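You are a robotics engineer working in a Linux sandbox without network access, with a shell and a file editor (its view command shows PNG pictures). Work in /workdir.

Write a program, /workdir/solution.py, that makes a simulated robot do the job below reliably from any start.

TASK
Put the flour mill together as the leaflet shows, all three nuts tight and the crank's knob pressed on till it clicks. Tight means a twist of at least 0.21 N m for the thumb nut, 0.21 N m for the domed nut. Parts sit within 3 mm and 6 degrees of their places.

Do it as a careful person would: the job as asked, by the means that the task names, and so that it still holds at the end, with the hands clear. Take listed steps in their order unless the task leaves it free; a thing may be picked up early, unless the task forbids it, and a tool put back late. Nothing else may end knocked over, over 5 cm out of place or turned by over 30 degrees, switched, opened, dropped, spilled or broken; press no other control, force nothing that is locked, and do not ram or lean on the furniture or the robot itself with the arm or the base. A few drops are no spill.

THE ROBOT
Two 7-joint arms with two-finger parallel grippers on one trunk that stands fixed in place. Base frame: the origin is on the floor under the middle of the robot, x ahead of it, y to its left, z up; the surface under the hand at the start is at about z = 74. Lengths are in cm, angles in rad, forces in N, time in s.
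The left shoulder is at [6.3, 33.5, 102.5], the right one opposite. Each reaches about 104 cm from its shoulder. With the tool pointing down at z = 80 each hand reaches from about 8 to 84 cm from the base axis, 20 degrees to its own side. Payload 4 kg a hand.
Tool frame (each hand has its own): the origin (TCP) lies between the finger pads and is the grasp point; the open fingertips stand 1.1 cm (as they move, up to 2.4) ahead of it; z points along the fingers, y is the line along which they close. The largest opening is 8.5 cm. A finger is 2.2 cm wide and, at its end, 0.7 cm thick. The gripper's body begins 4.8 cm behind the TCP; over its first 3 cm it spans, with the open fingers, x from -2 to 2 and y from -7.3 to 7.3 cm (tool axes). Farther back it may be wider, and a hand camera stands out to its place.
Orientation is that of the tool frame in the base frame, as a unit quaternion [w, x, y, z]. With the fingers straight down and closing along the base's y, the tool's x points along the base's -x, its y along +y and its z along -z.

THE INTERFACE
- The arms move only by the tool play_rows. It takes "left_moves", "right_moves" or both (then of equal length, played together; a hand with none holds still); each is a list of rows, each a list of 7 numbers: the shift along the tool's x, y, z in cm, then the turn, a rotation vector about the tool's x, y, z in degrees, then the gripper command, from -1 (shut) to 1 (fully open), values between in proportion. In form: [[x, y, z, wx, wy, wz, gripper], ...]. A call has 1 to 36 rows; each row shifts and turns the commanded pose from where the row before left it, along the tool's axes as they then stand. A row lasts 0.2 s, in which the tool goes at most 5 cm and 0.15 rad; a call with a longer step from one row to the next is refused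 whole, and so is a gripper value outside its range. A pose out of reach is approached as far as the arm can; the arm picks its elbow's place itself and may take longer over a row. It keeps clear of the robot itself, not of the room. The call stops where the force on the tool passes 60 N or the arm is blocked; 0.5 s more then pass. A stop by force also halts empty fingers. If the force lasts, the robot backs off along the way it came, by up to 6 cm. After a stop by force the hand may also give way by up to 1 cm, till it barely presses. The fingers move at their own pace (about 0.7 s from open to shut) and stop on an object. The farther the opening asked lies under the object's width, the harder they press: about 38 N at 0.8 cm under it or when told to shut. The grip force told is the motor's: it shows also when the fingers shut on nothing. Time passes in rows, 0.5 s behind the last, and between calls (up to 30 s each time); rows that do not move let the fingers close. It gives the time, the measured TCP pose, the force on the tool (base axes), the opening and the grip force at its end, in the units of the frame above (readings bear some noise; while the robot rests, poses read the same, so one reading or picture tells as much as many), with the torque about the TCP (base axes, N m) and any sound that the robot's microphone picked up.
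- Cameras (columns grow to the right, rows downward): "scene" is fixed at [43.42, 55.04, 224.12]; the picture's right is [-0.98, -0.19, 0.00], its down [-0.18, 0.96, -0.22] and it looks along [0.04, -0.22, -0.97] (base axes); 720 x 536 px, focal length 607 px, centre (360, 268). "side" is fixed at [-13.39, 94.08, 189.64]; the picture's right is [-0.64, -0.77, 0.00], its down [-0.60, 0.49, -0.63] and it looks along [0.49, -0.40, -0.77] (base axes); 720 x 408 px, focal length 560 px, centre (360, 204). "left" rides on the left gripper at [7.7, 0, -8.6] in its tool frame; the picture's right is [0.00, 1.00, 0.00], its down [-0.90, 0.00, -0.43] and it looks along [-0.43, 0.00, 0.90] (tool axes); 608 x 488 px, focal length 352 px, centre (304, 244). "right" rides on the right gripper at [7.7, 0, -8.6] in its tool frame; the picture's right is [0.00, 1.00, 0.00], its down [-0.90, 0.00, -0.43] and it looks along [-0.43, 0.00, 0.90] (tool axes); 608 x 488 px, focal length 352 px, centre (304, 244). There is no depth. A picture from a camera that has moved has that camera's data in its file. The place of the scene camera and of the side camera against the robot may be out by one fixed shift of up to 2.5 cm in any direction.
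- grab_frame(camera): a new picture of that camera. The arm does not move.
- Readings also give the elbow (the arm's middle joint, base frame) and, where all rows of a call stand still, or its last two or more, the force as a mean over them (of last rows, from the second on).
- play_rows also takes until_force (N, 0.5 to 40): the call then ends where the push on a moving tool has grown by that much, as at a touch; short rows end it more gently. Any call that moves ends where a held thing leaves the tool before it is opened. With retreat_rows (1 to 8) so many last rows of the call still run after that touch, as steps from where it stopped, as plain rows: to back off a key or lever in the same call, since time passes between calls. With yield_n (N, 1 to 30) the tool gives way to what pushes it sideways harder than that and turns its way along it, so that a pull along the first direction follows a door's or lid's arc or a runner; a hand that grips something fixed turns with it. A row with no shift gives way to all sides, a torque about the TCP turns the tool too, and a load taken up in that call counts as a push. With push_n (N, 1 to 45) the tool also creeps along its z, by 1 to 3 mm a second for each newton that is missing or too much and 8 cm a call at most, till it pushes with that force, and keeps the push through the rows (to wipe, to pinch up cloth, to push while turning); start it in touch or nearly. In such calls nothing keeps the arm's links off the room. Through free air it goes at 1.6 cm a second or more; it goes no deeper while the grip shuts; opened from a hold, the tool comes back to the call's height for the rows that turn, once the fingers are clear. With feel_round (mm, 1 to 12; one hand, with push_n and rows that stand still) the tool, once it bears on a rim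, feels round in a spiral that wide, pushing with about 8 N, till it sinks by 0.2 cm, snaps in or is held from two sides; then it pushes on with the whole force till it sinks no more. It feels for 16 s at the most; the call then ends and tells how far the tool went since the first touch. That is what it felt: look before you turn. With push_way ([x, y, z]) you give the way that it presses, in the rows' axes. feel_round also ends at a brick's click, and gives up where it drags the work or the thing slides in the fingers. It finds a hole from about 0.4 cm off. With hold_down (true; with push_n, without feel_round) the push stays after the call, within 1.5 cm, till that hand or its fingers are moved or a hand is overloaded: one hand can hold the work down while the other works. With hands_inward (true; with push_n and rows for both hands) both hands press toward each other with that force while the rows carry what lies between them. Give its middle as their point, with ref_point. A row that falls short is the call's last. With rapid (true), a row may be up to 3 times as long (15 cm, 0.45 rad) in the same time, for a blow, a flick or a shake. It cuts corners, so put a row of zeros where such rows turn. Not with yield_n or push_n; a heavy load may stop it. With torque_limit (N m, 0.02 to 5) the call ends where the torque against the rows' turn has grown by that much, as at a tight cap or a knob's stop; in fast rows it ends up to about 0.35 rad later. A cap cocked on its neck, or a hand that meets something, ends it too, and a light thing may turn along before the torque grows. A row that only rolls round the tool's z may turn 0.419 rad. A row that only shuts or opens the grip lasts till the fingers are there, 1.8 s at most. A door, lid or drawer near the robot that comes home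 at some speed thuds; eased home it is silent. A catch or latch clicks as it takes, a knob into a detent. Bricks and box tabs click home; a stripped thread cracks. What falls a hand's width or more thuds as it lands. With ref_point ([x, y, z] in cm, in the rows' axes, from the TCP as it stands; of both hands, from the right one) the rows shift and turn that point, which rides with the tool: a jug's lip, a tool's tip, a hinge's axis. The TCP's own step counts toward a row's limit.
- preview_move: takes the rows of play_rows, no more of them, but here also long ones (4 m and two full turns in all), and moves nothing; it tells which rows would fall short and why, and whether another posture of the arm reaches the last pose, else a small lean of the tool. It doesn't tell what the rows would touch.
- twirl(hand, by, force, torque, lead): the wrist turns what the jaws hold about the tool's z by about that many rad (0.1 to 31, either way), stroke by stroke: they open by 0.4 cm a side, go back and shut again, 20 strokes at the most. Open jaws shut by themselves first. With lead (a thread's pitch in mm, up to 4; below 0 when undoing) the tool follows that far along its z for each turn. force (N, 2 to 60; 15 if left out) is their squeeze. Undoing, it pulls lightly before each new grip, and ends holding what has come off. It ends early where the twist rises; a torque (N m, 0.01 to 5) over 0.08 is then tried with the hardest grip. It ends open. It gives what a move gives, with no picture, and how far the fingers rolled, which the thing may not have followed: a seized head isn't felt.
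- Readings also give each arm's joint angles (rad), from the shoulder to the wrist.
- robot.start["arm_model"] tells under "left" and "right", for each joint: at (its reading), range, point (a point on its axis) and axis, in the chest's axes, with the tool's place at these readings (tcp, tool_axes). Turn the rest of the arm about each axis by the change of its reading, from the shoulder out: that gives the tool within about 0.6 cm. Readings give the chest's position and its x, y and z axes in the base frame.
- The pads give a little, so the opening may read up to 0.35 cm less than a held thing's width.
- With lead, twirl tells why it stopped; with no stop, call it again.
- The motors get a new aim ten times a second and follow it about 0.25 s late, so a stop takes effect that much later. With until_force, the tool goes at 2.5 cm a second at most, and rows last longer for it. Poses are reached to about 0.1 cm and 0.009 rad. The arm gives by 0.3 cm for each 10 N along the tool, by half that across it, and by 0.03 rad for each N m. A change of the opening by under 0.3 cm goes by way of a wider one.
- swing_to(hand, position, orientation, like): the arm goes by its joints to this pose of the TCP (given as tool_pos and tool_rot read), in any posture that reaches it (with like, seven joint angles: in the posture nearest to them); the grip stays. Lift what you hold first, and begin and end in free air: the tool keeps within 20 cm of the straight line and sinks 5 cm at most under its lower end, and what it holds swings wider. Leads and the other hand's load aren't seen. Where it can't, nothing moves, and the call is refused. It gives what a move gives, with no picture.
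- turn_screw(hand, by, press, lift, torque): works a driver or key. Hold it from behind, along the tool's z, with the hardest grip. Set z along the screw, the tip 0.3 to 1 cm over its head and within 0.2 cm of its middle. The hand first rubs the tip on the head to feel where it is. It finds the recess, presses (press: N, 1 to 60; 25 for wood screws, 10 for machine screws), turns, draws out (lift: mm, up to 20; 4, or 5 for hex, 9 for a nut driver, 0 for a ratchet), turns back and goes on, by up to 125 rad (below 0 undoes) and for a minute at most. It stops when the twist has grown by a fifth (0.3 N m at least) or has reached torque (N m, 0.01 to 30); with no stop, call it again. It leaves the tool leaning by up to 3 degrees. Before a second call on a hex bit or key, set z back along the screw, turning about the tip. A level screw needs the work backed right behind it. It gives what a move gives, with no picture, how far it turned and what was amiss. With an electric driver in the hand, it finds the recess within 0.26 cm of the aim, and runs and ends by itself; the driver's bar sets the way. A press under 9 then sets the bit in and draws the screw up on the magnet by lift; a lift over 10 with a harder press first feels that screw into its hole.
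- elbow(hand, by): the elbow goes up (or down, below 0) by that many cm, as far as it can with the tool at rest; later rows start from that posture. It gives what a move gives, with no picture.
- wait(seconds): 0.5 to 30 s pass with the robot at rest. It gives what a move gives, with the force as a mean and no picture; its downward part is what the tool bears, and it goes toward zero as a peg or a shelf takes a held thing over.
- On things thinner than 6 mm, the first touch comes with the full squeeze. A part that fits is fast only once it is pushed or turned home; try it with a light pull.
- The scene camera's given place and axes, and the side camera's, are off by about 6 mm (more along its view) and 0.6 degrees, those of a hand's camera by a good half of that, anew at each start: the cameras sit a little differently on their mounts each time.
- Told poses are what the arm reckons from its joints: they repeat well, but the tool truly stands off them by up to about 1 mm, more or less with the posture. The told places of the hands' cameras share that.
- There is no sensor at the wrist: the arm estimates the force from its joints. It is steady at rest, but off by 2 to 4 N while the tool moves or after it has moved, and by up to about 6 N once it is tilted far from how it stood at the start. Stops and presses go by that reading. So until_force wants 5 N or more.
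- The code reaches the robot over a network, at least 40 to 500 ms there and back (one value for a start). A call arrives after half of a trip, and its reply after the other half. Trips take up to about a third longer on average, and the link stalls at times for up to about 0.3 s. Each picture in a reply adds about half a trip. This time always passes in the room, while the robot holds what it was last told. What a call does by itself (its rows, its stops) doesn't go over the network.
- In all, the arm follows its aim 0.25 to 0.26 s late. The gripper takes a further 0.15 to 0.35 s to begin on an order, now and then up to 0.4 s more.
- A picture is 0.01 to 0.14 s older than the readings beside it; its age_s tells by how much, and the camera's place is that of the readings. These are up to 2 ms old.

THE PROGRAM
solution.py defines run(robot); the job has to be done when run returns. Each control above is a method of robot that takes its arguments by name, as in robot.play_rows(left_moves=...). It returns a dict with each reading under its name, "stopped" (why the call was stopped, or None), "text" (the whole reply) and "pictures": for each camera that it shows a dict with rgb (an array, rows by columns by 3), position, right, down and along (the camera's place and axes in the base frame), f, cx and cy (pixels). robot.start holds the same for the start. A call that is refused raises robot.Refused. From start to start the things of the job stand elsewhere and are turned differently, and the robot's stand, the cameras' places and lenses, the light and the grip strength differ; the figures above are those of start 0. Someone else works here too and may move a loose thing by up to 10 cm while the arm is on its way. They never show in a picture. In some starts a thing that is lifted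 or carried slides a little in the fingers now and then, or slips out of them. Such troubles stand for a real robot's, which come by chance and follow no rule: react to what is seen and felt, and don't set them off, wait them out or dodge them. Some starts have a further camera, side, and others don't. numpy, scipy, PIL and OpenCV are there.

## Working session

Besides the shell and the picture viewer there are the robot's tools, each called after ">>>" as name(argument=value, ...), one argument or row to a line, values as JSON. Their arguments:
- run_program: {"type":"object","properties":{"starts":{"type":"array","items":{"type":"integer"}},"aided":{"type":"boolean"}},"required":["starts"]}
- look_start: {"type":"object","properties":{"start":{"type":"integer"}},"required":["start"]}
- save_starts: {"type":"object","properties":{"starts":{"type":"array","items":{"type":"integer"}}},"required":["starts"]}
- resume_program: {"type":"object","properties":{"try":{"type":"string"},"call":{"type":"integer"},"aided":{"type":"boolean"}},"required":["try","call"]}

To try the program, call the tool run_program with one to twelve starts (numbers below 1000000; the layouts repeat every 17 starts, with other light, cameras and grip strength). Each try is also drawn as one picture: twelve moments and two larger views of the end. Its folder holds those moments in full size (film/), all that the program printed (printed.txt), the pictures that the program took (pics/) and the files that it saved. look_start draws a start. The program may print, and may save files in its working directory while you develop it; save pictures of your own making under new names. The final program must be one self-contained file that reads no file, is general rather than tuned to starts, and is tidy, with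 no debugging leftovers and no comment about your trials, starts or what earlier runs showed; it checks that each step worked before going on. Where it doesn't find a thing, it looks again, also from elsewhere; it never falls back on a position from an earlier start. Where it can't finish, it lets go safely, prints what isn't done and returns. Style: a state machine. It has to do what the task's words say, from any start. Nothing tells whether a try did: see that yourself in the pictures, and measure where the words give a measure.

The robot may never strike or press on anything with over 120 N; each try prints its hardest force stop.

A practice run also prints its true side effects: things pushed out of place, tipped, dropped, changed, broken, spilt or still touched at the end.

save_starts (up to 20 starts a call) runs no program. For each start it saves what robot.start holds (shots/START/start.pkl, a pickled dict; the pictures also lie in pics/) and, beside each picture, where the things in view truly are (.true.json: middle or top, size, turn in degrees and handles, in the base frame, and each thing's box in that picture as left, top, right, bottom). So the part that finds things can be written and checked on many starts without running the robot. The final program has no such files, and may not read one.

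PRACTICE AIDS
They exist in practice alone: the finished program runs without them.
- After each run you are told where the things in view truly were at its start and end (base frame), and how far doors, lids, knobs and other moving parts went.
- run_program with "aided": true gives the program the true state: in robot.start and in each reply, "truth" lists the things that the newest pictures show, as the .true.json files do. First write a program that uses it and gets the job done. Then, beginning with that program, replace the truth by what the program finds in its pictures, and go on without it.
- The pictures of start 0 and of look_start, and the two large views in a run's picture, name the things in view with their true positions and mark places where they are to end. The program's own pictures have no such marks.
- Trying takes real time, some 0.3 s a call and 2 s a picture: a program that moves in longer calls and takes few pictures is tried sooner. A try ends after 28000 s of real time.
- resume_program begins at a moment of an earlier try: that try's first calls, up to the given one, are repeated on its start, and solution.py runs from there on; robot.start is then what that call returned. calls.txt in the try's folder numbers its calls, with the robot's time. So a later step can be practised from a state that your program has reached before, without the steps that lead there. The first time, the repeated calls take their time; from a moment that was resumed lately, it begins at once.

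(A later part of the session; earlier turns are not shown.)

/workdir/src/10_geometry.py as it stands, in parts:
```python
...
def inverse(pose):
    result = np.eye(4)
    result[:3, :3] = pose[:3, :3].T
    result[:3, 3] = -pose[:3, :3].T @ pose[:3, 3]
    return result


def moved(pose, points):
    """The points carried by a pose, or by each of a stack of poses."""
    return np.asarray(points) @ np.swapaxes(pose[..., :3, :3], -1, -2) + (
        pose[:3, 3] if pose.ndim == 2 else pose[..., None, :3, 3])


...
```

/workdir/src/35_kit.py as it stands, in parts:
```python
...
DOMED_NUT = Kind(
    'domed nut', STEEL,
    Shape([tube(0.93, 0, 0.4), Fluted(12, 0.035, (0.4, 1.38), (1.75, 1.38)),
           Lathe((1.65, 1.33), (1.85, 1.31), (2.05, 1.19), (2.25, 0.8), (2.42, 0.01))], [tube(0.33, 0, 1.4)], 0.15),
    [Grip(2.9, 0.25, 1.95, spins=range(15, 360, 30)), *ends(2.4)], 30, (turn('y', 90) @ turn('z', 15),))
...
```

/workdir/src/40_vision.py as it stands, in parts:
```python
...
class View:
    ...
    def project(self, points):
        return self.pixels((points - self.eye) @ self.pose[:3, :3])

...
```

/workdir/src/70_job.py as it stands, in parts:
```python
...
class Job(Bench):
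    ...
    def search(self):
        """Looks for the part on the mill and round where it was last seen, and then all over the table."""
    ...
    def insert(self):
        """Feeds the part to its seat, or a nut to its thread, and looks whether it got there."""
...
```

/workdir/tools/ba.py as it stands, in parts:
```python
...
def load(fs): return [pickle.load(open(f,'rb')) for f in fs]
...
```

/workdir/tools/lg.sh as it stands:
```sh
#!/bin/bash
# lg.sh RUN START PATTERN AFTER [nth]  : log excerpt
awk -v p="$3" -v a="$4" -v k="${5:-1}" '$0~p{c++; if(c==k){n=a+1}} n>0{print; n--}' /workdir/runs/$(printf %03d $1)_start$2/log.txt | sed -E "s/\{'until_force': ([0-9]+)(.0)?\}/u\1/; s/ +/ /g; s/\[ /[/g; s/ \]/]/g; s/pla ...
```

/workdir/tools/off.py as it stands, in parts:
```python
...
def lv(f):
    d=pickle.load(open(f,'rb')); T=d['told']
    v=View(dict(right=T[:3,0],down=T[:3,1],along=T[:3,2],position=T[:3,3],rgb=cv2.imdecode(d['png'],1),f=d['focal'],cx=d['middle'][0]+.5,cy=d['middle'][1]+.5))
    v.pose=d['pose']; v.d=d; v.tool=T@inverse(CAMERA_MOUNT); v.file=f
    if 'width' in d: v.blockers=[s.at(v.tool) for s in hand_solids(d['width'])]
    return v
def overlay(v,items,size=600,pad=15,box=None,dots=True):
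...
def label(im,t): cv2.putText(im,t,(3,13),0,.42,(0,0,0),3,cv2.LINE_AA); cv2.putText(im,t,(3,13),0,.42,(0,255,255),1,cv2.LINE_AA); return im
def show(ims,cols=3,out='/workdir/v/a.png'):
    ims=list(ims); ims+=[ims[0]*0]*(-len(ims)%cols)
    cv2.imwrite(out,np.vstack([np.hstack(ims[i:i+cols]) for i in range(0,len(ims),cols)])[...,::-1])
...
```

View /workdir/v/a.png

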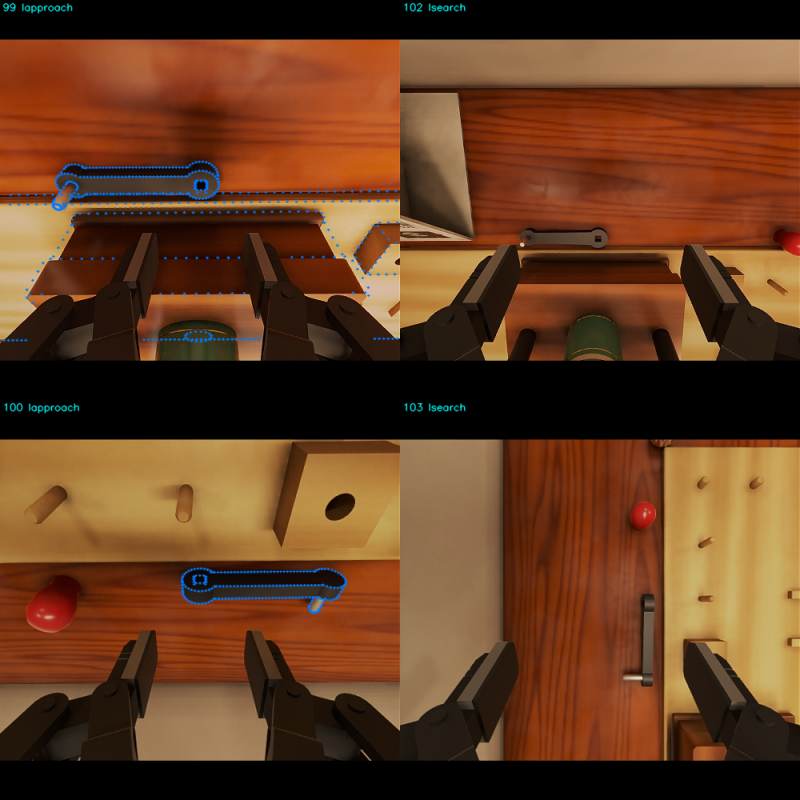

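```bash
cd /workdir && grep -E "^!!|found drawer|look v(2[6-9]|3[0-4]) " runs/012_start17/log.txt | cut -c1-190 | head -16; echo; grep -E "^!!|found domed" runs/012_start27/log.txt | cut -c1-150|head; tools/lg.sh 12 27 "APPROACH domed" 42 | cut -c1-150
```

```text
    found drawer (array([ 0.22, 26.41, 76.95]), 0)
    found drawer (array([ 0.23, 17.19, 76.95]), 0)
  look v26 call 94 TRUE [-13.17  -9.23  82.4 ] yaw 59.0 tilt 1 z [81.2, 83.6]
  look v27 call 98 TRUE [-3.77 26.05 82.4 ] yaw 147.0 tilt 1 z [81.2, 83.6]
  look v28 call 106 TRUE [ 0.5  17.24 76.9 ] yaw -90.0 tilt 0 z [75.2, 78.7] TRUE [-2.23  4.64 77.9 ] yaw -90.0 tilt 0 z [76.2, 79.7]
  look v29 call 112 TRUE [ 0.5  17.24 83.  ] yaw -90.0 tilt 0 z [81.2, 84.7] TRUE [-2.23  4.64 77.9 ] yaw -90.0 tilt 0 z [76.2, 79.7]
!! SETBACK carry drawer the left arm was held up
  look v30 call 117 TRUE [-5.89 18.15 80.9 ] yaw -88.0 tilt 53 z [75.2, 86.6] TRUE [-2.23  4.64 77.9 ] yaw -90.0 tilt 0 z [76.2, 79.7]
  look v31 call 119 TRUE [-5.89 18.15 80.9 ] yaw -88.0 tilt 53 z [75.2, 86.6] TRUE [-2.23  4.64 77.9 ] yaw -90.0 tilt 0 z [76.2, 79.7]
  look v32 call 121 TRUE [-5.89 18.15 80.9 ] yaw -88.0 tilt 53 z [75.2, 86.6] TRUE [-2.23  4.64 77.9 ] yaw -90.0 tilt 0 z [76.2, 79.7]
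  look v33 call 123 TRUE [-5.89 18.15 80.9 ] yaw -88.0 tilt 53 z [75.2, 86.6] TRUE [-2.23  4.64 77.9 ] yaw -90.0 tilt 0 z [76.2, 79.7]
  look v34 call 125 TRUE [-5.89 18.15 80.9 ] yaw -88.0 tilt 53 z [75.2, 86.6] TRUE [-2.23  4.64 77.9 ] yaw -90.0 tilt 0 z [76.2, 79.7]
!! SETBACK search drawer it is nowhere to be seen
!! SETBACK search drawer it is nowhere to be seen
!! SETBACK search drawer it is nowhere to be seen
!! SETBACK search drawer it is nowhere to be seen

    found domed nut (array([ 12.92, -27.66,  75.21]), 0)
!! SETBACK approach domed nut the left arm has no clear way
    found domed nut (array([ 12.9 , -27.6 ,  75.21]), 0)
!! SETBACK insert domed nut it does not go on
!! SETBACK insert domed nut it does not go on
!! SETBACK insert domed nut it does not go on
!! SETBACK insert domed nut it does not go on
!! SETBACK insert domed nut it does not go on
!! SETBACK insert domed nut it does not go on
APPROACH domed nut cpu 153 
!! SETBACK approach domed nut the left arm has no clear way
RECOVER domed nut cpu 157 
 #554 1626s l p1 [-0.04 -4.75 106.29] F [2 0 0] w 3.44 
SEARCH domed nut cpu 157 
 #555 1629s l swing [17.23 -0.07 124.37] F [0 1 -2] w 3.44 
 #556 1632s l swing [14.29 -12.17 140.27] F [-1 0 -1] w 3.44 
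 #557 1635s l swing [16.03 -11.14 122.] F [-2 -1 1] w 3.44 
 #558 1638s l swing [-2.05 8.73 103.15] F [-1 -1 0] w 3.44 
 #559 1640s l p1 [-2.03 8.72 103.15] F [-1 -1 0] w 8.48 
 look v111 call 560
 #561 1648s l swing [1. -8.08 111.] F [0 -1 -1] w 8.48 
 #562 1650s l swing [0.97 -8.08 103.09] F [1 -1 0] w 8.48 
 look v112 call 563
 #564 1652s l swing [0.99 -7.97 111.04] F [1 -1 -1] w 8.48 
 #565 1656s l swing [-7.79 10 111.07] F [-2 -1 -1] w 8.48 
 #566 1658s l swing [-7.85 10.05 99.59] F [-2 0 1] w 8.48 
 look v113 call 567
 #568 1662s l swing [11.96 4.76 103.94] F [-2 0 1] w 8.48 
 #569 1663s l swing [12.02 4.72 99.66] F [0 0 4] w 8.48 
 look v114 call 570
 #571 1666s l swing [-14.03 15.04 98.96] F [-1 0 0] w 8.48 
 look v115 call 572
 #573 1669s l swing [-3.58 30.7 93.93] F [-1 0 0] w 8.48 
 look v116 call 574
 #575 1672s l swing [-13.58 32.71 93.96] F [-1 1 1] w 8.48 
 look v117 call 576
 #577 1674s l swing [-4.68 48.53 93.86] F [-1 -2 0] w 8.48 
 look v118 call 578
 #579 1676s l swing [-11.75 46.84 94.74] F [1 -1 0] w 8.48 
 look v119 call 580
 #581 1680s l swing [-13.37 28.45 112.04] F [0 1 -1] w 8.48 
 #582 1684s r swing [0.47 -52.33 107.32] F [0 -1 2] w 6.76 
 #583 1688s r swing [-0.26 -25.24 97.39] F [0 0 -1] w 6.76 
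 #584 1689s r p1 [-0.26 -25.24 97.38] F [0 1 -1] w 8.53 
 look v120 call 585
 #586 1692s r swing [-4.77 -21.03 96.03] F [1 -1 0] w 8.53 
 #587 1694s r swing [-14.78 -10.27 98.55] F [1 -1 0] w 8.53 
 look v121 call 588
 #589 1700s r swing [-7.77 -16.75 95.45] F [0 0 -1] w 8.53 
 #590 1705s r swing [-4.06 -17.12 99.23] F [0 0 0] w 8.53 
 look v122 call 591
 #592 1708s r swing [14.04 -19.21 98.51] F [2 1 0] w 8.53 
```

```bash
cd /workdir && tools/lg.sh 12 27 "APPROACH domed" 60 2 | grep -v swing | cut -c1-150 | head -44; grep -A3 "look v" runs/012_start27/log.txt | grep -B1 "inspect_load DOMED" | grep -o "v[0-9]* " | head -4
```

```text
APPROACH domed nut cpu 166 
 #607 1739s l p1 [-13.34 28.46 112.02] F [-1 1 0] w 5.08 
 look v129 call 610
 fit measure DOMED_NUT sup 0.46 c [12.9 -27.54 75.21] d [0 0.06 -0.] rot [0 0 0.6] yaw -0.8 tilt 0.0
 fit measure DOMED_NUT sup 0.46 c [12.9 -27.54 75.21] d [0 0.06 -0.] rot [0 0 0.6] yaw -0.8 tilt 0.0
 likeness 0.46
 move left cost 0.6 fam (0, 0, 0, 1.15) w 2.9 spin 315 open 5.1 -> None
PICK domed nut cpu 167 
 #611 1747s l p2 [12.91 -27.51 81.61] F [0 0 1] w 5.08 
 #612 1750s l p10 u8 [12.94 -27.49 76.63] F [0 -1 0] w 5.08 
 #613 1751s l p2 [12.96 -27.5 76.68] F [0 -1 0] w 5.08 
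 #614 1752s l p1 [12.96 -27.5 76.68] F [0 -1 -1] w 3.08 
 #615 1755s l p6 [12.95 -27.54 82.45] F [1 0 0] w 3.08 part [12.93 -27.54 79.77] 
 look v130 call 616
 fit load DOMED_NUT sup 0.41 c [12.83 -27.36 81.15] d [-0.06 0.14 0.1] rot [0 0 -6.3] yaw -7.1 tilt 0.1
CARRY domed nut cpu 169 
 look v131 call 619
 fit load DOMED_NUT sup 0.41 c [-1.77 1.77 103.6] d [0 -0.01 0.] rot [0 0 -1.3] yaw 3.4 tilt 0.2
 fit track BODY sup 0.81 c [-1.13 -0.02 85.99] d [-0.03 -0.02 0.] rot [0 0 -0.1] yaw -0.2 tilt 0.0
 fit track BODY sup 0.81 c [-1.13 -0.02 85.99] d [-0.03 -0.02 0.] rot [0 0 -0.1] yaw -0.2 tilt 0.0
 fit sight_spindle SPINDLE sup 0.70 c [-0.02 -0.03 90.4] d [0.01 0 0.] rot [0 0 -0.] yaw 1.7 tilt 0.3
 #620 1765s l p3 [0.03 -0.18 105.02] F [0 1 -1] w 3.08 part [-0.06 -0.07 102.45] 
 #621 1766s l p2 [0.01 -0.14 103.57] F [0 -1 0] w 3.08 part [-0.08 -0.02 101.] 
 #622 1768s l p2 [0.03 -0.13 103.05] F [-1 -2 0] w 3.08 part [-0.06 -0.02 100.48] 
 lead_in [-0.06 -0.01 -0.]
INSERT domed nut cpu 171 
 #623 1769s l p11 u7 [0.11 -0.16 102.63] F [0 -1 1] w 3.08 part [0.02 -0.04 100.06] TOUCH 
 #624 1771s l p9 u7 [0.04 -0.17 102.64] F [-1 -1 1] w 3.08 part [-0.06 -0.06 100.07] TOUCH 
 #625 1773s l p9 u7 [0.12 -0.13 102.62] F [-2 1 0] w 3.08 part [0.02 -0.02 100.05] TOUCH 
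 look v132 call 626
 fit load DOMED_NUT sup 0.33 c [0.01 -0.06 101.24] d [0 0 0.] rot [0 0 0.] yaw 3.5 tilt 0.1
 fit track BODY sup 0.89 c [-1.08 -0.02 85.99] d [0.02 -0.02 0.] rot [0 0 0.1] yaw -0.1 tilt 0.0
 fit track BODY sup 0.63 c [-0.4 -0.01 85.99] d [0.01 -0.01 0.] rot [0 0 0.] yaw -0.1 tilt 0.0
 wiggle at 1.41 reach 0.25
 #627 1776s l p2 [0.08 -0.14 102.85] F [0 0 -2] w 3.08 part [-0.02 -0.03 100.28] 
 #628 1777s l p1 u10 [-0.03 -0.06 102.84] F [-1 -2 -1] w 3.08 part [-0.13 0.05 100.27] 
 #629 1783s l p34 u10 [-0.13 -0.12 102.59] F [0 -1 2] w 3.08 part [-0.22 -0.01 100.02] TOUCH 
 #630 1785s l p9 u7 [0.01 -0.13 102.61] F [-2 1 0] w 3.08 part [-0.09 -0.01 100.04] TOUCH 
 #631 1786s l p9 u7 [-0.01 -0.17 102.6] F [-1 0 0] w 3.08 part [-0.11 -0.05 100.03] TOUCH 
 look v133 call 632
 fit load DOMED_NUT sup 0.34 c [-0.11 -0.06 101.25] d [0 0 0.] rot [0 0 0.] yaw 3.4 tilt 0.3
 fit track BODY sup 0.88 c [-1.1 0 85.99] d [0 0 0.] rot [0 0 0.] yaw -0.1 tilt 0.0
 fit track BODY sup 0.62 c [-0.46 0 85.99] d [-0.05 0 0.] rot [0 0 -0.] yaw -0.1 tilt 0.0
 wiggle at 1.43 reach 0.37
v130 
v131 
v132 
v133 
```

```bash
cd /workdir && cat > tools/t1.py <<'EOF'
import sys; sys.path.insert(0,'/workdir/tools')
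from off import *
def fits(r):
    F=[]; f=open(r+'/fits.pkl','rb')
    try:
        while 1: F.append(pickle.load(f))
    except EOFError: return F
if __name__=='__main__':
  ims=[]
  for s in (27,19,24,25):
    r=f'runs/012_start{s}'; F=[x for x in fits(r) if x[3]=='DOMED_NUT']
    for who in ('measure','inspect_load'):
        x=next(x for x in F if x[2]==who); v=lv(f'{r}/v{x[0]:03d}.pkl')
        ims.append(label(overlay(v,[(DOMED_NUT.shape,x[5],())],260,dots=False),f'{s} {who} {x[6]:.2f}'))
  for n in (30,31,32,33):
    v=lv(f'runs/012_start17/v{n:03d}.pkl'); ims.append(label(overlay(v,[],260,box=(*v.project(np.array([52.2,40.6,80.9])),130)),f'17 v{n}'))
  show(ims,4)
EOF
python tools/t1.py
```

```text
(no output)
```

View /workdir/v/a.png

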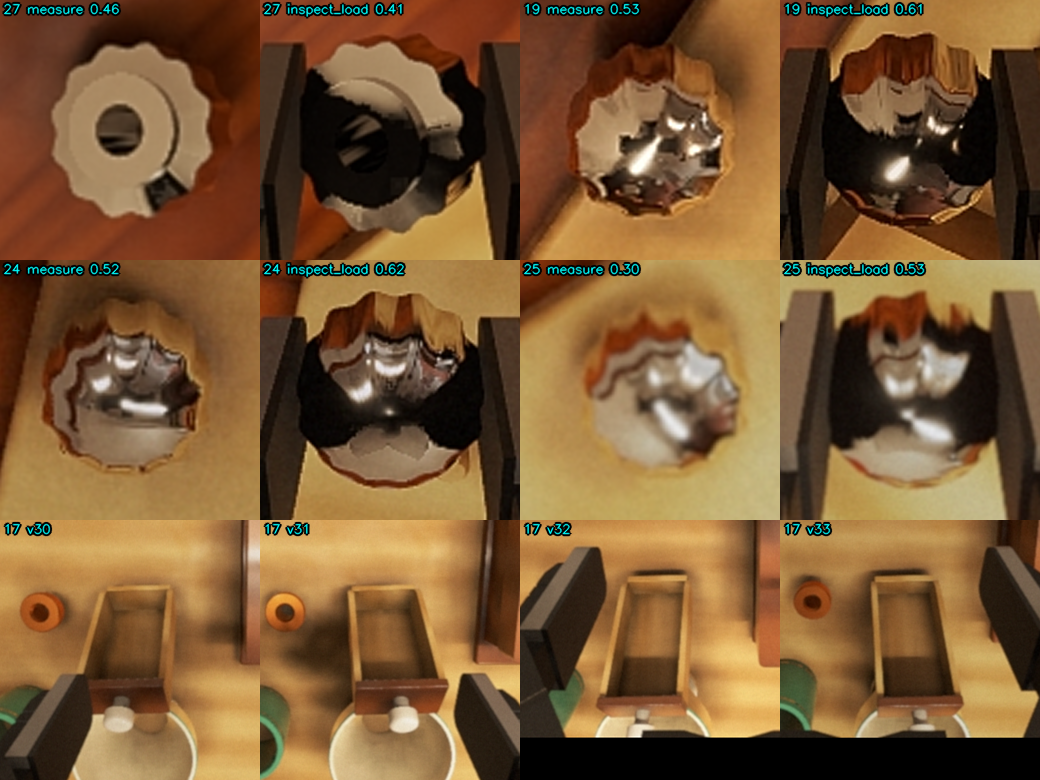

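```bash
cd /workdir
for s in 19 25 26 29 33 3; do echo "== $s"; grep -n -E "^!!" runs/012_start$s/log.txt | cut -c1-90 | head -8; done; for s in 19 25 26 29; do n=$(grep -n -m1 -E "^!! SETBACK pick" runs/012_start$s/log.txt | cut -d: -f1); echo "-- $s"; sed -n "$((n-12)),$((n+12))p" runs/012_start$s/log.txt | grep -E "look|move|TOUCH" | head -4 | cut -c1-190; done
```

```text
== 19
88:!! SETBACK approach drawer it is no longer where it was
999:!! SETBACK pick thumb nut the fingers met something
== 25
797:!! SETBACK pick bush the fingers missed it
== 26
897:!! SETBACK pick thumb nut the fingers missed it
== 29
530:!! SETBACK insert stone case it does not go on
809:!! SETBACK pick thumb nut the fingers missed it
== 33
86:!! SETBACK approach drawer it is no longer where it was
201:!! SETBACK insert drawer it does not go on
441:!! SETBACK carry spindle the left hand was held up
503:!! SETBACK insert spindle it does not go on
== 3
126:!! SETBACK carry drawer the left arm was held up
407:!! SETBACK carry bearing the left arm was held up
537:!! SETBACK carry bearing the left arm was held up
852:!! SETBACK insert upper millstone it does not go on
856:!! SETBACK carry upper millstone the hand has no room to put it there
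1373:!! SETBACK pick crank the left hand was held up
1390:!! SETBACK approach crank no grasp suits it
1406:!! SETBACK approach crank no grasp suits it
-- 19
  look v111 call 567 TRUE [-0.08  7.45 95.8 ] yaw -150.0 tilt 0 z [95.0, 96.5] TRUE [  9.01 -13.66  74.7 ] yaw 170.0 tilt 0 z [74.0, 75.4]
    move left cost 1.1 fam (0, 0, 0, 1.15) w 2.75 spin 345 open 5.0 -> None
  #569 1389s l play_11 {'until_force': 8} [  9.1  -13.57  77.33] F [0 2 2] w 5.0  TOUCH 
  look v112 call 574 TRUE [-0.08  7.45 95.8 ] yaw -150.0 tilt 0 z [95.0, 96.5] TRUE [  9.01 -13.66  74.7 ] yaw 170.0 tilt 0 z [74.0, 75.4]
-- 25
  look v89 call 458 TRUE [  6.14 -48.17  75.3 ] yaw -168.0 tilt 90 z [74.0, 76.7]
    move right cost 16.9 fam (1, 0, 55, 0.45) w 2.8 spin 0 open 5.0 -> (array([-14.99,  -1.5 ,  76.56]), 90, 90)
  look v90 call 467 TRUE [ 11.24 -50.56  75.3 ] yaw -170.0 tilt 90 z [74.0, 76.7]
  look v91 call 469 TRUE [ 11.24 -50.56  75.3 ] yaw -170.0 tilt 90 z [74.0, 76.7]
-- 26
  look v97 call 507 TRUE [ 0.02  7.44 95.8 ] yaw 50.0 tilt 0 z [95.0, 96.5] TRUE [ -4.02 -16.05  75.9 ] yaw -149.0 tilt 0 z [75.2, 76.6]
    move left cost 3.0 fam (0, 0, 0, 1.15) w 2.75 spin 210 open 5.0 -> None
  look v98 call 516 TRUE [ 0.02  7.44 95.8 ] yaw 50.0 tilt 0 z [95.0, 96.5] TRUE [-10.31 -13.24  75.9 ] yaw -148.0 tilt 0 z [75.2, 76.6]
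  look v99 call 518 TRUE [ 0.02  7.44 95.8 ] yaw 50.0 tilt 0 z [95.0, 96.5] TRUE [-10.31 -13.24  75.9 ] yaw -148.0 tilt 0 z [75.2, 76.6]
-- 29
  look v92 call 445 TRUE [-14.97 -13.89  75.9 ] yaw 143.0 tilt 0 z [75.2, 76.6] TRUE [-12.46 -41.89  75.9 ] yaw -171.0 tilt 0 z [75.2, 76.6]
    move left cost 0.4 fam (0, 0, 0, 1.15) w 2.75 spin 240 open 5.0 -> None
  look v93 call 454 TRUE [-18.08  -4.69  75.9 ] yaw 141.0 tilt 0 z [75.2, 76.6] TRUE [-12.46 -41.89  75.9 ] yaw -171.0 tilt 0 z [75.2, 76.6]
  look v94 call 456 TRUE [-18.08  -4.69  75.9 ] yaw 141.0 tilt 0 z [75.2, 76.6] TRUE [-12.46 -41.89  75.9 ] yaw -171.0 tilt 0 z [75.2, 76.6]
```

```bash
cd /workdir && sed -n 988,999p runs/012_start19/log.txt | cut -c1-170 | grep -v look; grep -n "move" runs/012_start19/log.txt | awk -F: '$1>1000' | head -1;  grep -A3 "^# 569 " runs/012_start19/full.txt | grep rot; grep -A6 "^# 569 " runs/012_start19/full.txt | grep left_tool_rot; echo; sed -n 484,530p runs/012_start29/log.txt | grep -v -E "fit track" | sed -E "s/\{'until_force': ([0-9]+)(.0)?\}/u\1/; s/ +/ /g" | cut -c1-140
```

```text
  #564 1381s l swing  [  9.23 -13.65 110.95] F [ 0  1 -1] w 4.81   
  #565 1384s l swing  [  9.16 -13.61  82.51] F [1 0 0] w 4.81   
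  #566 1385s l play_1  [  9.16 -13.61  82.54] F [1 0 0] w 5.0   
    fit measure THUMB_NUT sup 0.76 c [  9.11 -13.61  74.71] d [-0.06  0.01 -0.  ] rot [-0. -0.  0.] yaw 0.0 tilt 0.0
    fit measure THUMB_NUT sup 0.76 c [  9.11 -13.61  74.71] d [ 0.04  0.01 -0.  ] rot [-0. -0.  0.] yaw 0.0 tilt 0.0
    likeness 0.76
    move left cost 1.1 fam (0, 0, 0, 1.15) w 2.75 spin 345 open 5.0 -> None
PICK thumb nut cpu 149 
  #568 1386s l play_2  [  9.09 -13.6   81.61] F [0 0 0] w 5.0   
  #569 1389s l play_11 {'until_force': 8} [  9.1  -13.57  77.33] F [0 2 2] w 5.0  TOUCH 
!! SETBACK pick thumb nut the fingers met something
1024:    move left cost 1.2 fam (0, 0, 0, 1.15) w 2.75 spin 0 open 5.0 -> None
left_tool_rot: [0.001, 0.992, -0.13, -0.002]
left_tool_rot: [0.001, 0.992, -0.13, -0.002]

 fit inspect_load CASE sup 0.87 c [ 3.19 -3.21 105.21] d [0. 0. 0.] rot [0. 0. 0.] yaw 74.8 tilt 0.3
 #281 663s l play_4 [ -0.87 -0.31 106.87] F [-5 -1 -1] w 5.84 part [ -0.29 -0.17 102.52] 
 #282 664s l play_2 [ -0.85 -0.3 105.31] F [-5 -1 0] w 5.84 part [ -0.27 -0.16 100.96] 
 #283 666s l play_2 [ -0.82 -0.32 104.83] F [-6 -2 -1] w 5.84 part [ -0.24 -0.18 100.48] 
 lead_in [-0.27 -0.14 -0. ]
INSERT stone case cpu 91 
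 #284 671s l play_21 u7 [ -0.99 -0.24 100.73] F [-4 0 0] w 5.84 part [-0.41 -0.1 96.38] 
 #285 676s l play_21 u7 [-0.95 -0.27 96.71] F [-5 -2 0] w 5.84 part [-0.37 -0.13 92.36] 
 #286 681s l play_21 u7 [-1.06 -0.27 92.61] F [-6 0 0] w 5.84 part [-0.48 -0.13 88.26] 
 #287 684s l play_21 u7 [-0.87 -0.26 91.12] F [-3 -1 2] w 5.84 part [-0.25 -0.11 86.78] TOUCH 
 #288 686s l play_25 u7 [-0.89 -0.28 91.12] F [-3 0 1] w 5.84 part [-0.27 -0.12 86.78] TOUCH 
 #289 688s l play_25 u7 [-0.88 -0.29 91.03] F [-6 -1 3] w 5.84 part [-0.24 -0.13 86.69] TOUCH 
 look v60 call 290 TRUE [-0.42 -0.17 89.4 ] yaw 48.0 tilt 2 z [86.5, 92.3]
 fit inspect_load CASE sup 0.86 c [-0.3 -0.11 89.37] d [ 0.01 0. -0.01] rot [-0.4 -0.2 -0. ] yaw 75.0 tilt 1.2
 wiggle at 4.53 reach 0.25
 #291 690s l play_2 [-1.06 -0.29 91.22] F [-5 -2 0] w 5.84 part [-0.43 -0.12 86.87] 
 #292 691s l play_1 u10 [-1. -0.25 91.29] F [-4 -1 1] w 5.84 part [-0.45 -0.11 86.93] 
 #293 698s l play_34 u10 [-0.89 -0.41 91.09] F [-5 0 3] w 5.84 part [-0.28 -0.28 86.74] TOUCH 
 #294 699s l play_25 u7 [-0.85 -0.44 91.07] F [-5 -1 1] w 5.84 part [-0.22 -0.31 86.72] TOUCH 
 #295 701s l play_25 u7 [-0.75 -0.45 91.01] F [-6 -1 3] w 5.84 part [-0.09 -0.31 86.67] TOUCH 
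 look v61 call 296 TRUE [-0.31 -0.33 89.4 ] yaw 48.0 tilt 2 z [86.5, 92.3]
 fit inspect_load CASE sup 0.79 c [-0.17 -0.31 89.4 ] d [0. 0. 0.] rot [0. 0. 0.] yaw 74.9 tilt 1.0
 wiggle at 4.55 reach 0.37
 #297 704s l play_2 [-0.87 -0.48 91.19] F [-5 0 0] w 5.84 part [-0.24 -0.34 86.85] 
 #298 705s l play_1 u10 [-0.87 -0.32 91.36] F [-5 -1 -2] w 5.84 part [-0.27 -0.18 87.01] 
 #299 710s l play_34 u10 [-0.71 -0.33 91.11] F [-6 0 2] w 5.84 part [-0.1 -0.2 86.76] TOUCH 
 #300 712s l play_25 u7 [-0.63 -0.37 91.06] F [-5 0 2] w 5.84 part [ 0.01 -0.25 86.72] TOUCH 
 #301 714s l play_25 u7 [-0.5 -0.32 90.98] F [-5 -1 1] w 5.84 part [ 0.16 -0.19 86.64] TOUCH 
 look v62 call 302 TRUE [-0. -0.26 89.4 ] yaw 48.0 tilt 2 z [86.5, 92.2]
 fit inspect_load CASE sup 0.84 c [ 0.15 -0.22 89.3 ] d [0. 0. 0.] rot [0. 0. 0.] yaw 74.7 tilt 1.0
 wiggle at 4.45 reach 0.49
 #303 717s l play_2 [-0.49 -0.37 91.14] F [-4 -1 -2] w 5.84 part [ 0.16 -0.24 86.8 ] 
 #304 718s l play_2 u10 [-0.83 -0.33 91.22] F [-4 0 -1] w 5.84 part [-0.25 -0.19 86.87] 
 #305 725s l play_34 u10 [-0.63 -0.4 91.01] F [-5 0 3] w 5.84 part [ 0.02 -0.26 86.67] TOUCH 
 #306 727s l play_23 u7 [-0.52 -0.33 90.91] F [-7 0 2] w 5.84 part [ 0.17 -0.19 86.58] TOUCH 
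 #307 728s l play_23 u7 [-0.56 -0.37 90.9 ] F [-7 0 4] w 5.84 part [ 0.14 -0.19 86.57] TOUCH 
 look v63 call 308 TRUE [-0.02 -0.22 89.3 ] yaw 48.0 tilt 2 z [86.4, 92.2]
 fit inspect_load CASE sup 0.85 c [ 0.08 -0.18 89.29] d [0. 0. 0.] rot [0. 0. 0.] yaw 74.8 tilt 1.7
!! SETBACK insert stone case it does not go on
```

```bash
cd /workdir && cat > tools/tr.py <<'EOF'
# tr.py RUN START name v0 v1 : truth of a part in the mill frame over views
import sys; sys.path.insert(0,'/workdir/tools')
from off import *
r=f'runs/{int(sys.argv[1]):03d}_start{sys.argv[2]}'; last=None
for n in range(int(sys.argv[4]),int(sys.argv[5])+1):
    d=pickle.load(open(f'{r}/v{n:03d}.pkl','rb'))
    print(n,d['tag'],*[f"{t['name'][:6]} {moved(inverse(d['mill']),t['centre']).round(2)} y{t['yaw']:.0f} t{t['tilt']}" for t in d['truth'] or [] if re.search(sys.argv[3],t['name'])])
EOF
python tools/tr.py 12 29 "upper|case|lower" 54 68; grep -A9 "CARRY stone case" runs/012_start*/log.txt -A14 | grep lead_in | cut -c10-70; for s in 1 19 24 25 26 27 29 3 30 33; do echo -n "$s: "; awk '/^[A-Z]/{k=$2$3} /wiggle/{c[k]++} END{for(x in c) printf "%s %d, ", x, c[x]; print ""}' runs/012_start$s/log.txt; done
```

```text
54 lapproach lower  [-0.22 -0.08 84.3 ] y-90 t0 upper  [-0.42 -0.08 86.  ] y-105 t0 stone  [-6.24 46.21 77.4 ] y-26 t16
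55 lpick lower  [-0.22 -0.08 84.3 ] y-90 t0 upper  [-0.42 -0.08 86.  ] y-105 t0 stone  [-6.24 46.21 83.5 ] y-26 t16
56 lset_down lower  [-0.22 -0.08 84.3 ] y-90 t0 upper  [-0.42 -0.08 86.  ] y-105 t0 stone  [-0.23 20.02 83.9 ] y-37 t0
57 lapproach lower  [-0.22 -0.08 84.3 ] y-90 t0 upper  [-0.42 -0.08 86.  ] y-105 t0 stone  [-0.13 20.02 77.9 ] y-37 t0
58 lpick lower  [-0.22 -0.08 84.3 ] y-90 t0 upper  [-0.42 -0.08 86.  ] y-105 t0 stone  [-0.13 20.02 83.8 ] y-37 t0
59 lcarry lower  [-0.22 -0.08 84.3 ] y-90 t0 upper  [-0.42 -0.08 86.  ] y-105 t0 stone  [  3.08  -3.18 105.2 ] y48 t0
60 linsert lower  [-0.12 -0.07 84.3 ] y-90 t2 upper  [-0.22 -0.17 86.  ] y-105 t2 stone  [-0.42 -0.17 89.4 ] y48 t2
61 linsert lower  [-0.01 -0.13 84.4 ] y-91 t4 upper  [-0.11 -0.33 86.1 ] y-106 t4 stone  [-0.31 -0.33 89.4 ] y48 t2
62 linsert lower  [ 0.1  -0.16 84.4 ] y-92 t5 upper  [ 0.2  -0.26 86.1 ] y-107 t5 stone  [-0.   -0.26 89.4 ] y48 t2
63 linsert lower  [ 0.08 -0.02 84.4 ] y-94 t6 upper  [ 0.08 -0.12 86.1 ] y-109 t6 stone  [-0.02 -0.22 89.3 ] y48 t2
64 lcarry lower  [-0.12 -0.12 84.3 ] y-95 t0 upper  [-0.22 -0.22 86.  ] y-109 t0 stone  [  3.08  -3.22 105.2 ] y48 t1
65 linsert lower  [-0.13 -0.08 84.3 ] y-95 t0 upper  [-0.13 -0.08 86.  ] y-108 t0 stone  [-0.03  0.02 85.  ] y48 t0
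66 lcheck lower  [-0.13 -0.08 84.3 ] y-95 t0 upper  [-0.13 -0.08 86.  ] y-108 t0 stone  [-0.03  0.02 84.9 ] y48 t0
67 lapproach lower  [-0.09 -0.08 84.3 ] y-95 t0 upper  [-0.09 -0.08 86.  ] y-108 t0 stone  [ 0.01  0.02 84.9 ] y48 t0
68 lpick lower  [-0.09 -0.08 84.3 ] y-95 t0 upper  [-0.09 -0.08 86.  ] y-108 t0 stone  [ 0.01  0.02 84.9 ] y48 t0
start1/log.txt-    lead_in [ 0.38  0.06 -0.  ]
start19/log.txt-    lead_in [-0.   -0.05 -0.  ]
start24/log.txt-    lead_in [-0.15 -0.03 -0.  ]
start25/log.txt-    lead_in [ 0.13 -0.16 -0.  ]
start26/log.txt-    lead_in [ 0.   -0.03 -0.  ]
start27/log.txt-    lead_in [ 0.06  0.12 -0.  ]
start29/log.txt-    lead_in [-0.27 -0.14 -0.  ]
start29/log.txt-    lead_in [-0.27 -0.14 -0.  ]
start3/log.txt-    lead_in [-0.14  0.01 -0.  ]
start30/log.txt-    lead_in [-0.03 -0.01 -0.  ]
start33/log.txt-    lead_in [-0.21 -0.03 -0.  ]
1: uppermillstone 1, 
19: pillarcpu 1, 
24: drawercpu 1, 
25: stonecase 1, pillarcpu 1, hoppercpu 1, 
26: uppermillstone 2, pillarcpu 1, 
27: stonecase 2, domednut 18, 
29: stonecase 3, 
3: uppermillstone 3, stonecase 2, pillarcpu 2, 
30: stonecase 1, hoppercpu 1, 
33: pillarcpu 2, bridgebar 1, drawercpu 4, spindlecpu 3, 
```

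```bash
cd /workdir && f() { sed -n $2p runs/012_start$1/log.txt | grep -v -E "fit track" | sed -E "s/\{'until_force': ([0-9]+)(.0)?\}/u\1/; s/ +/ /g; s/\[ /[/g; s/ \]/]/g; s/inspect_load/load/" | cut -c1-${3:-150}; }; f 33 142,201 | grep -E "look|load|lead|wiggle|^[A-Z!]" | sed -E 's/TRUE[^T]*TRUE/TRUE/' | head -24; echo; f 33 420,503 | grep -E "look|fit|lead|wiggle|move|^[A-Z!]|stopped" | head -40
```

```text
 lead_in [0. 0. 0.15]
INSERT drawer cpu 48 
 look v28 call 93 TRUE [-10.64 4.73 77.7] yaw -90.0 tilt 9 z [75.1, 80.3]
 fit load DRAWER sup 0.74 c [-10.54 4.76 77.73] d [-0.13 0. -0.5] rot [0.1 -8.5 0.2] yaw 0.2 tilt 8.5
 wiggle at 3.87 reach 0.25
 look v29 call 102 TRUE [-7.67 4.71 78.2] yaw -90.0 tilt 1 z [76.3, 80.0]
 fit load DRAWER sup 0.59 c [-7.56 4.69 78.21] d [0. 0. 0.] rot [0. 0. 0.] yaw 0.4 tilt 1.0
 wiggle at 0.69 reach 0.25
 look v30 call 109 TRUE [-7.76 4.73 78.1] yaw -89.0 tilt 1 z [76.2, 79.9]
 fit load DRAWER sup 0.57 c [-7.65 4.74 78.11] d [0. 0. 0.] rot [0. 0. 0.] yaw 0.8 tilt 0.5
 wiggle at 0.78 reach 0.37
 look v31 call 115 TRUE [-7.73 4.65 78.] yaw -89.0 tilt 0 z [76.2, 79.7]
 fit load DRAWER sup 0.59 c [-7.66 4.66 78.01] d [0. 0. 0.] rot [0. 0. 0.] yaw 1.1 tilt 0.2
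 wiggle at 0.80 reach 0.49
 look v32 call 121 TRUE [-7.77 4.62 78.] yaw -88.0 tilt 0 z [76.2, 79.8]
 fit load DRAWER sup 0.57 c [-7.73 4.59 78.04] d [0. 0. 0.] rot [0. 0. 0.] yaw 1.7 tilt 0.2
!! SETBACK insert drawer it does not go on

 look v53 call 254 TRUE [2.66 -17.23 86.2] yaw -91.0 tilt 0 z [76.6, 95.8]
 fit load SPINDLE sup 0.31 c [3.09 -16.68 89.55] d [0.33 0.55 -1.2] rot [0.7 -0.3 0.] yaw -0.3 tilt 0.8
CARRY spindle cpu 85 
 look v54 call 261 TRUE [-2.13 -2.36 91.8] yaw -91.0 tilt 1 z [82.2, 101.4]
 fit load SPINDLE sup 0.36 c [-1.84 -1.71 95.06] d [-0.07 0.09 -0.11] rot [-0.1 0.1 -0.1] yaw -0.5 tilt 0.4
 fit offset BEARING sup 0.78 c [-0.06 0.07 81.8] d [-0.06 0.02 -0.] rot [-0. -0. 0.] yaw 74.5 tilt 0.0
!! SETBACK carry spindle the left hand was held up
RECOVER spindle cpu 87 
CARRY spindle cpu 87 
 look v55 call 267 TRUE [-1.91 -2.23 92.] yaw -98.0 tilt 1 z [82.4, 101.7]
 fit load SPINDLE sup 0.45 c [-3.84 -5.52 94.78] d [-2.17 -3.72 -0.36] rot [-32.7 18.9 -0.] yaw -0.4 tilt 37.6
 lead_in [-0.06 0.02 -0.]
CARRY spindle cpu 89 
 look v56 call 271 TRUE [1.78 -1.5 94.4] yaw -102.0 tilt 29 z [85.3, 103.4]
 fit load SPINDLE sup 0.60 c [1.71 -1.65 95.39] d [1.73 2.87 0.32] rot [23.8 -13.9 -0.3] yaw -0.7 tilt 27.2
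 lead_in [-0.06 0.02 -0.]
CARRY spindle cpu 90 
 look v57 call 274 TRUE [-2.01 -2.23 94.2] yaw -104.0 tilt 1 z [84.6, 103.8]
 fit load SPINDLE sup 0.52 c [-1.81 -1.92 95.17] d [-0.1 -0.15 -0.] rot [-0.7 0.5 -0.] yaw -0.3 tilt 0.7
 fit offset BEARING sup 0.82 c [0. 0.11 81.8] d [0. 0.06 -0.] rot [-0. 0. 0.] yaw 74.5 tilt 0.0
 lead_in [0. 0.06 -0.]
INSERT spindle cpu 92 
 look v58 call 281 TRUE [-0.14 -0.23 90.4] yaw -104.0 tilt 1 z [80.8, 100.0]
 fit load SPINDLE sup 0.48 c [0.03 0.03 91.37] d [-0.04 -0.02 -0.] rot [-0.1 0.2 0.] yaw -0.4 tilt 0.2
 wiggle at 0.98 reach 0.25
 look v59 call 287 TRUE [-0.03 -0.21 90.4] yaw -105.0 tilt 1 z [80.8, 100.0]
 fit load SPINDLE sup 0.53 c [0.12 0.03 91.37] d [-0.04 -0.06 -0.] rot [-0.3 0.3 -0.2] yaw -0.5 tilt 0.2
 wiggle at 0.98 reach 0.37
 look v60 call 293 TRUE [-0.02 -0.32 90.4] yaw -106.0 tilt 2 z [80.8, 100.0]
 fit load SPINDLE sup 0.52 c [0.15 -0.09 91.35] d [0. 0. 0.] rot [0. 0. 0.] yaw -0.5 tilt 0.4
 wiggle at 0.95 reach 0.49
 look v61 call 299 TRUE [0.05 -0.31 90.4] yaw -106.0 tilt 2 z [80.8, 100.0]
 fit load SPINDLE sup 0.56 c [0.2 -0.09 91.35] d [-0.07 -0.02 -0.] rot [-0.1 0.4 0.1] yaw -0.3 tilt 0.8
!! SETBACK insert spindle it does not go on
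```

```bash
cd /workdir && cat exp/tq.py; grep -A12 "TORQUE breakaway" runs/012_start26/log.txt | grep twirl | cut -c1-210; grep -m3 -A1 " twirl " runs/012_start26/full.txt | cut -c1-400 | tail -2; for s in 1 19 24 25 26 27 29 3 30 33; do echo -n "$s: "; grep -h "left_grip_force" runs/012_start$s/full.txt | awk '{if($2>m)m=$2} END{printf "%s ", m}'; grep twirl runs/012_start$s/log.txt | grep -o "rolled': [0-9.-]*" | awk '{printf "%.1f ", $2}'; echo; done
```

```text
_tg=Job.tighten
def _tighten(self):
    r=_tg(self); hand=self.hand
    if self.part.kind is THUMB_NUT and round(self.link.robot.start['left_tool_pos'][0]*100)%3==0:
        if self.part is self.the(THUMB_NUT):
            w=hand.width; hand.grip(0); M=[hand.read('moment')[2]]
            for d in [.5]*5+[-.5]*16+[-1.5]*4:
                p=hand.aimed@turn('z',d); hand.follow([p]*2); M.append(hand.read('moment')[2])
            log('TORQUE breakaway',np.array(M)); hand.grip(w); log('TORQUE open',hand.read('moment')[2])
            log('TORQUE again',hand.twirl(2,TORQUE,PITCH))
        else:
            for t in (.45,.6,.8):
                log('TORQUE',t,hand.twirl(.3,t,PITCH),{k:self.link.readings.get(k) for k in('heard','fingers rolled')})
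    return r
Job.tighten=_tighten
  #498 1261s l twirl {'by': 12.566370614359172, 'torque': 0.33, 'lead': 1.25} [-0.09  7.46 97.87] F [-1  2  1] w 3.88 part [-0.06  7.53 95.27] the twist at the wrist rose to the torque asked for {'fingers rolle
# 468 twirl time_s: 1205.5
left_tool_pos: [68.25, 30.04, 97.45]
1: 21.6 12.6 12.6 12.6 0.2 12.6 12.6 12.6 2.2 
19: 43.5 12.6 12.6 12.6 0.0 12.6 12.6 12.6 0.0 12.6 12.6 11.5 
24: 28.6 12.6 12.6 12.6 0.2 0.2 12.6 12.6 11.8 0.0 1.9 1.9 12.6 12.6 12.0 
25: 39.6 12.6 12.6 12.6 0.2 0.1 12.6 12.6 12.6 0.0 0.0 1.9 1.9 12.6 12.6 12.2 0.0 
26: 42.5 12.6 12.6 12.6 0.2 0.0 12.6 12.6 12.6 0.0 0.0 0.0 1.9 12.6 12.6 11.9 
27: 39.7 12.6 12.6 12.6 0.0 12.6 12.6 12.6 0.4 
29: 44.7 12.6 12.6 12.6 0.2 12.6 12.6 12.6 0.7 12.6 12.6 11.2 
3: 34.6 12.6 12.6 12.6 0.0 12.6 12.0 12.6 0.0 
30: 24.6 12.6 12.6 12.6 0.8 0.0 12.6 12.6 12.6 0.0 1.9 1.9 1.9 
33: 27.7 12.6 12.6 12.6 0.2 12.6 12.6 12.6 0.2 12.6 12.6 10.3 
```

```bash
cd /workdir && cp -r src old/src_ctx6; sed -n 95,139p src/30_shapes.py; cat tools/ed.py; cat tools/sim.py; cat tools/par.sh
```

```text
    return Block(-half, half, -half, half, z0, z1)


class Shape:
    """Pieces less holes; tells which edges show from a given eye point."""

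    def __init__(self, pieces, holes=(), step=0.2):
        self.pieces, self.holes, self.step = pieces, holes, step
        self.solids = [solid for piece in pieces for solid in piece.solids]
        edges = [edge for piece in [*pieces, *holes] for edge in piece.edges(step)]
        points, tangents = (np.vstack(each) for each in zip(*edges))
        first = unit(np.cross(tangents, [0.31, 0.53, 0.79]))
        second = np.cross(tangents, first)
        filled = np.mean([self.inside(points + 0.05 * (np.cos(a) * first + np.sin(a) * second))
                          for a in np.arange(24) * np.pi / 12], 0)
        keep = (filled > 0.05) & (filled < 0.95)
        self.points, self.tangents = points[keep], tangents[keep]
        self.sharp = np.abs(filled[keep] - 0.5) > 0.15
        self.low, self.high = self.points.min(0), self.points.max(0)
        self.centre, self.size = (self.low + self.high) / 2, float(np.linalg.norm(self.high - self.low))
        self.march = np.r_[0.12, np.arange(0.3, min(self.size, 14), 0.27)]

    @cached_property
    def core(self):
        """Points scattered through the material."""
        points = np.random.default_rng(0).uniform(self.low, self.high, (4000, 3))
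        return points[self.inside(points, 0.08)][:150]

    def inside(self, points, margin=0.0):
        result = np.any([piece.depth(points) > margin for piece in self.pieces], 0)
        for hole in self.holes:
            result &= hole.depth(points) < -margin
        return result

    def outline(self, eye):
        """Points and tangents of the edges that the eye sees."""
        edges = [(self.points, self.tangents)]
        edges += [edge for piece in self.pieces for edge in piece.horizons(eye, self.step)]
        points, tangents = (np.vstack(each) for each in zip(*edges))
        rays = unit(eye - points)
        shown = ~self.inside(points - 0.2 * rays, 0.005)
        shown[:len(self.sharp)] |= self.sharp
        shown &= ~self.inside(points + self.march[:, None, None] * rays, 0.01).any(0)
        shown &= np.abs((rays * tangents).sum(1)) < 0.97
        return points[shown], tangents[shown]
def edit(f,*pairs):
    s=open(f).read()
    for a,b in pairs:
        assert a in s,(f,a)
        s=s.replace(a,b)
    open(f,'w').write(s)
def between(f,a,b,new):
    s=open(f).read(); i=s.index(a); j=s.index(b,i+1) if b else len(s)
    open(f,'w').write(s[:i]+new+s[j:])
"""kinematic dry run: python tools/sim.py STARTS"""
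import off,types,time,traceback
from data import *
from find1 import KN
G=vars(off)
class Fake:
    Refused=KeyError
    def __init__(s,st):
        s.start=st; s.r={k:v for k,v in st.items() if k!='pictures'}; s.n=0; s.looks=0; s.notes=[]
    def hand(s,h): return getattr(s.job,h)
    def T(s,h): return s.hand(h).chain.links(np.array([s.r[h+'_joint angles']]))[2][0]
    def set(s,h,q):
        s.r=dict(s.r); s.r[h+'_joint angles']=list(q); T=s.T(h); s.r[h+'_tool_pos']=T[:3,3]; s.r[h+'_tool_rot']=quaternion(T); s.r['stopped']=None; s.r['text']=''
        c=s.hand(h).chain
        if min((q-c.low).min(),(c.high-q).min())<0: s.note('limit')
        return s.r
    def note(s,t):
        t=f'{t}:{s.job.part.kind.name[:5] if s.job.part else ""}:{s.state}'
        if t not in s.notes: s.notes.append(t)
    def swing_to(s,hand,like,**k): s.n+=1; return s.set(hand,np.array(like))
    def play_rows(s,left_moves=None,right_moves=None,**k):
        s.n+=1; h='left' if left_moves else 'right'; H=s.hand(h); T=s.T(h); q=np.array(s.r[h+'_joint angles']); j=s.job; stop=None
        for row in left_moves or right_moves:
            T=T@shift(*row[:3])@twist(np.radians(row[3:6])); q=H.chain.polished(q,T); s.set(h,q)
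            if distance(T,s.T(h))>.2: s.note('short')
            if s.state=='insert' and j.height<0.01 and 'until_force' in k: stop='touch'; break
        L=H.load; H.load=np.zeros((0,4)); op=H.opening; H.opening=0
        g=H.gaps(q[None],j.obstacles(H,j.part if H is j.hand else j.the(CRANK)))[0]; H.load=L; H.opening=op
        if g<-.12: s.note(f'hit{g:.1f}')
        w=(row[6]+1)/2*WIDEST
        if w<.01: w=j.move.option.grasp.width if (s.state=='pick' or j.held is not None) and H is j.hand else (.75 if H is j.helper else 0)
        s.r[h+'_gripper_width']=w; s.r['stopped']=stop; s.r['heard']='snap' if s.state=='press' else ''
        return s.r
    def twirl(s,hand,**k):
        s.r['stopped']='torque'; return s.r
    def wait(s,**k): return s.r
    def grab_frame(s,camera):
        s.looks+=1; C=s.T(camera)@CAMERA_MOUNT
        return dict(pictures={camera:dict(s.start['pictures'][camera],position=C[:3,3],right=C[:3,0],down=C[:3,1],along=C[:3,2])})
G['fit']=lambda v,sh,p,*a,**k:(p,.9); G['sweep']=lambda v,sh,p,*a,**k:p; G['likeness']=lambda *a:.9; G['fit_held']=lambda v,k,p,*a:(p,.9)
def setup(s):
    st=pickle.load(open(f'shots/{s%17}/start.pkl','rb')); R=Fake(st); j=R.job=Job(R); j.tray=j.mill=views_of(s)[0].mill; j.unseen=[]; R.state=''
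    for h in('left','right'): j.link.readings=R.set(h,np.array(st[h+'_joint angles']))
    for n,p in pickle.load(open(f'v/found{s}.pkl','rb')):
        if p is not None: next(q for q in j.parts if q.kind is KN[n] and q.pose is None).pose=settled(KN[n],p)
    j.the(SPINDLE).pose=j.mill@shift(2.7,-17.2,75.2)
    if s==10: j.the(DOMED_NUT).pose=j.mill@shift(13,-28,76.2)@turn('x',180)
    return R,j
def go(R,j,tag):
    t0=time.time(); state=State.CHOOSE; o=''
    while state is not State.END:
        R.state=state.name.lower()
        try: state=getattr(j,R.state)()
        except Setback as e: o+=f' !!{R.state} {j.part.kind.name}: {e}'; break
        if state is State.PICK: m=j.move; o+=f" {j.part.kind.name[:3]}{'' if j.part is j.loose[0] else '*'}:{m.hand.name[0]}{m.option.grasp.family[3]}"
    print(tag,f'{time.time()-t0:.0f}s calls {R.n} looks {R.looks}',o if '-v' in sys.argv or '!!' in o else '',*R.notes,flush=True)
if __name__=='__main__':
    for s in ARGS: go(*setup(s),s)
#!/bin/bash
# par.sh tool [flags]: runs the tool on all saved layouts in two processes
export OMP_NUM_THREADS=1 OPENBLAS_NUM_THREADS=1; t=$1; shift
python tools/$t.py 0 1 2 3 4 5 7 "$@" > /tmp/a.txt 2>&1 & python tools/$t.py 8 9 10 11 13 14 15 "$@" >/tmp/b.txt 2>&1; wait; cat /tmp/a.txt /tmp/b.txt
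```

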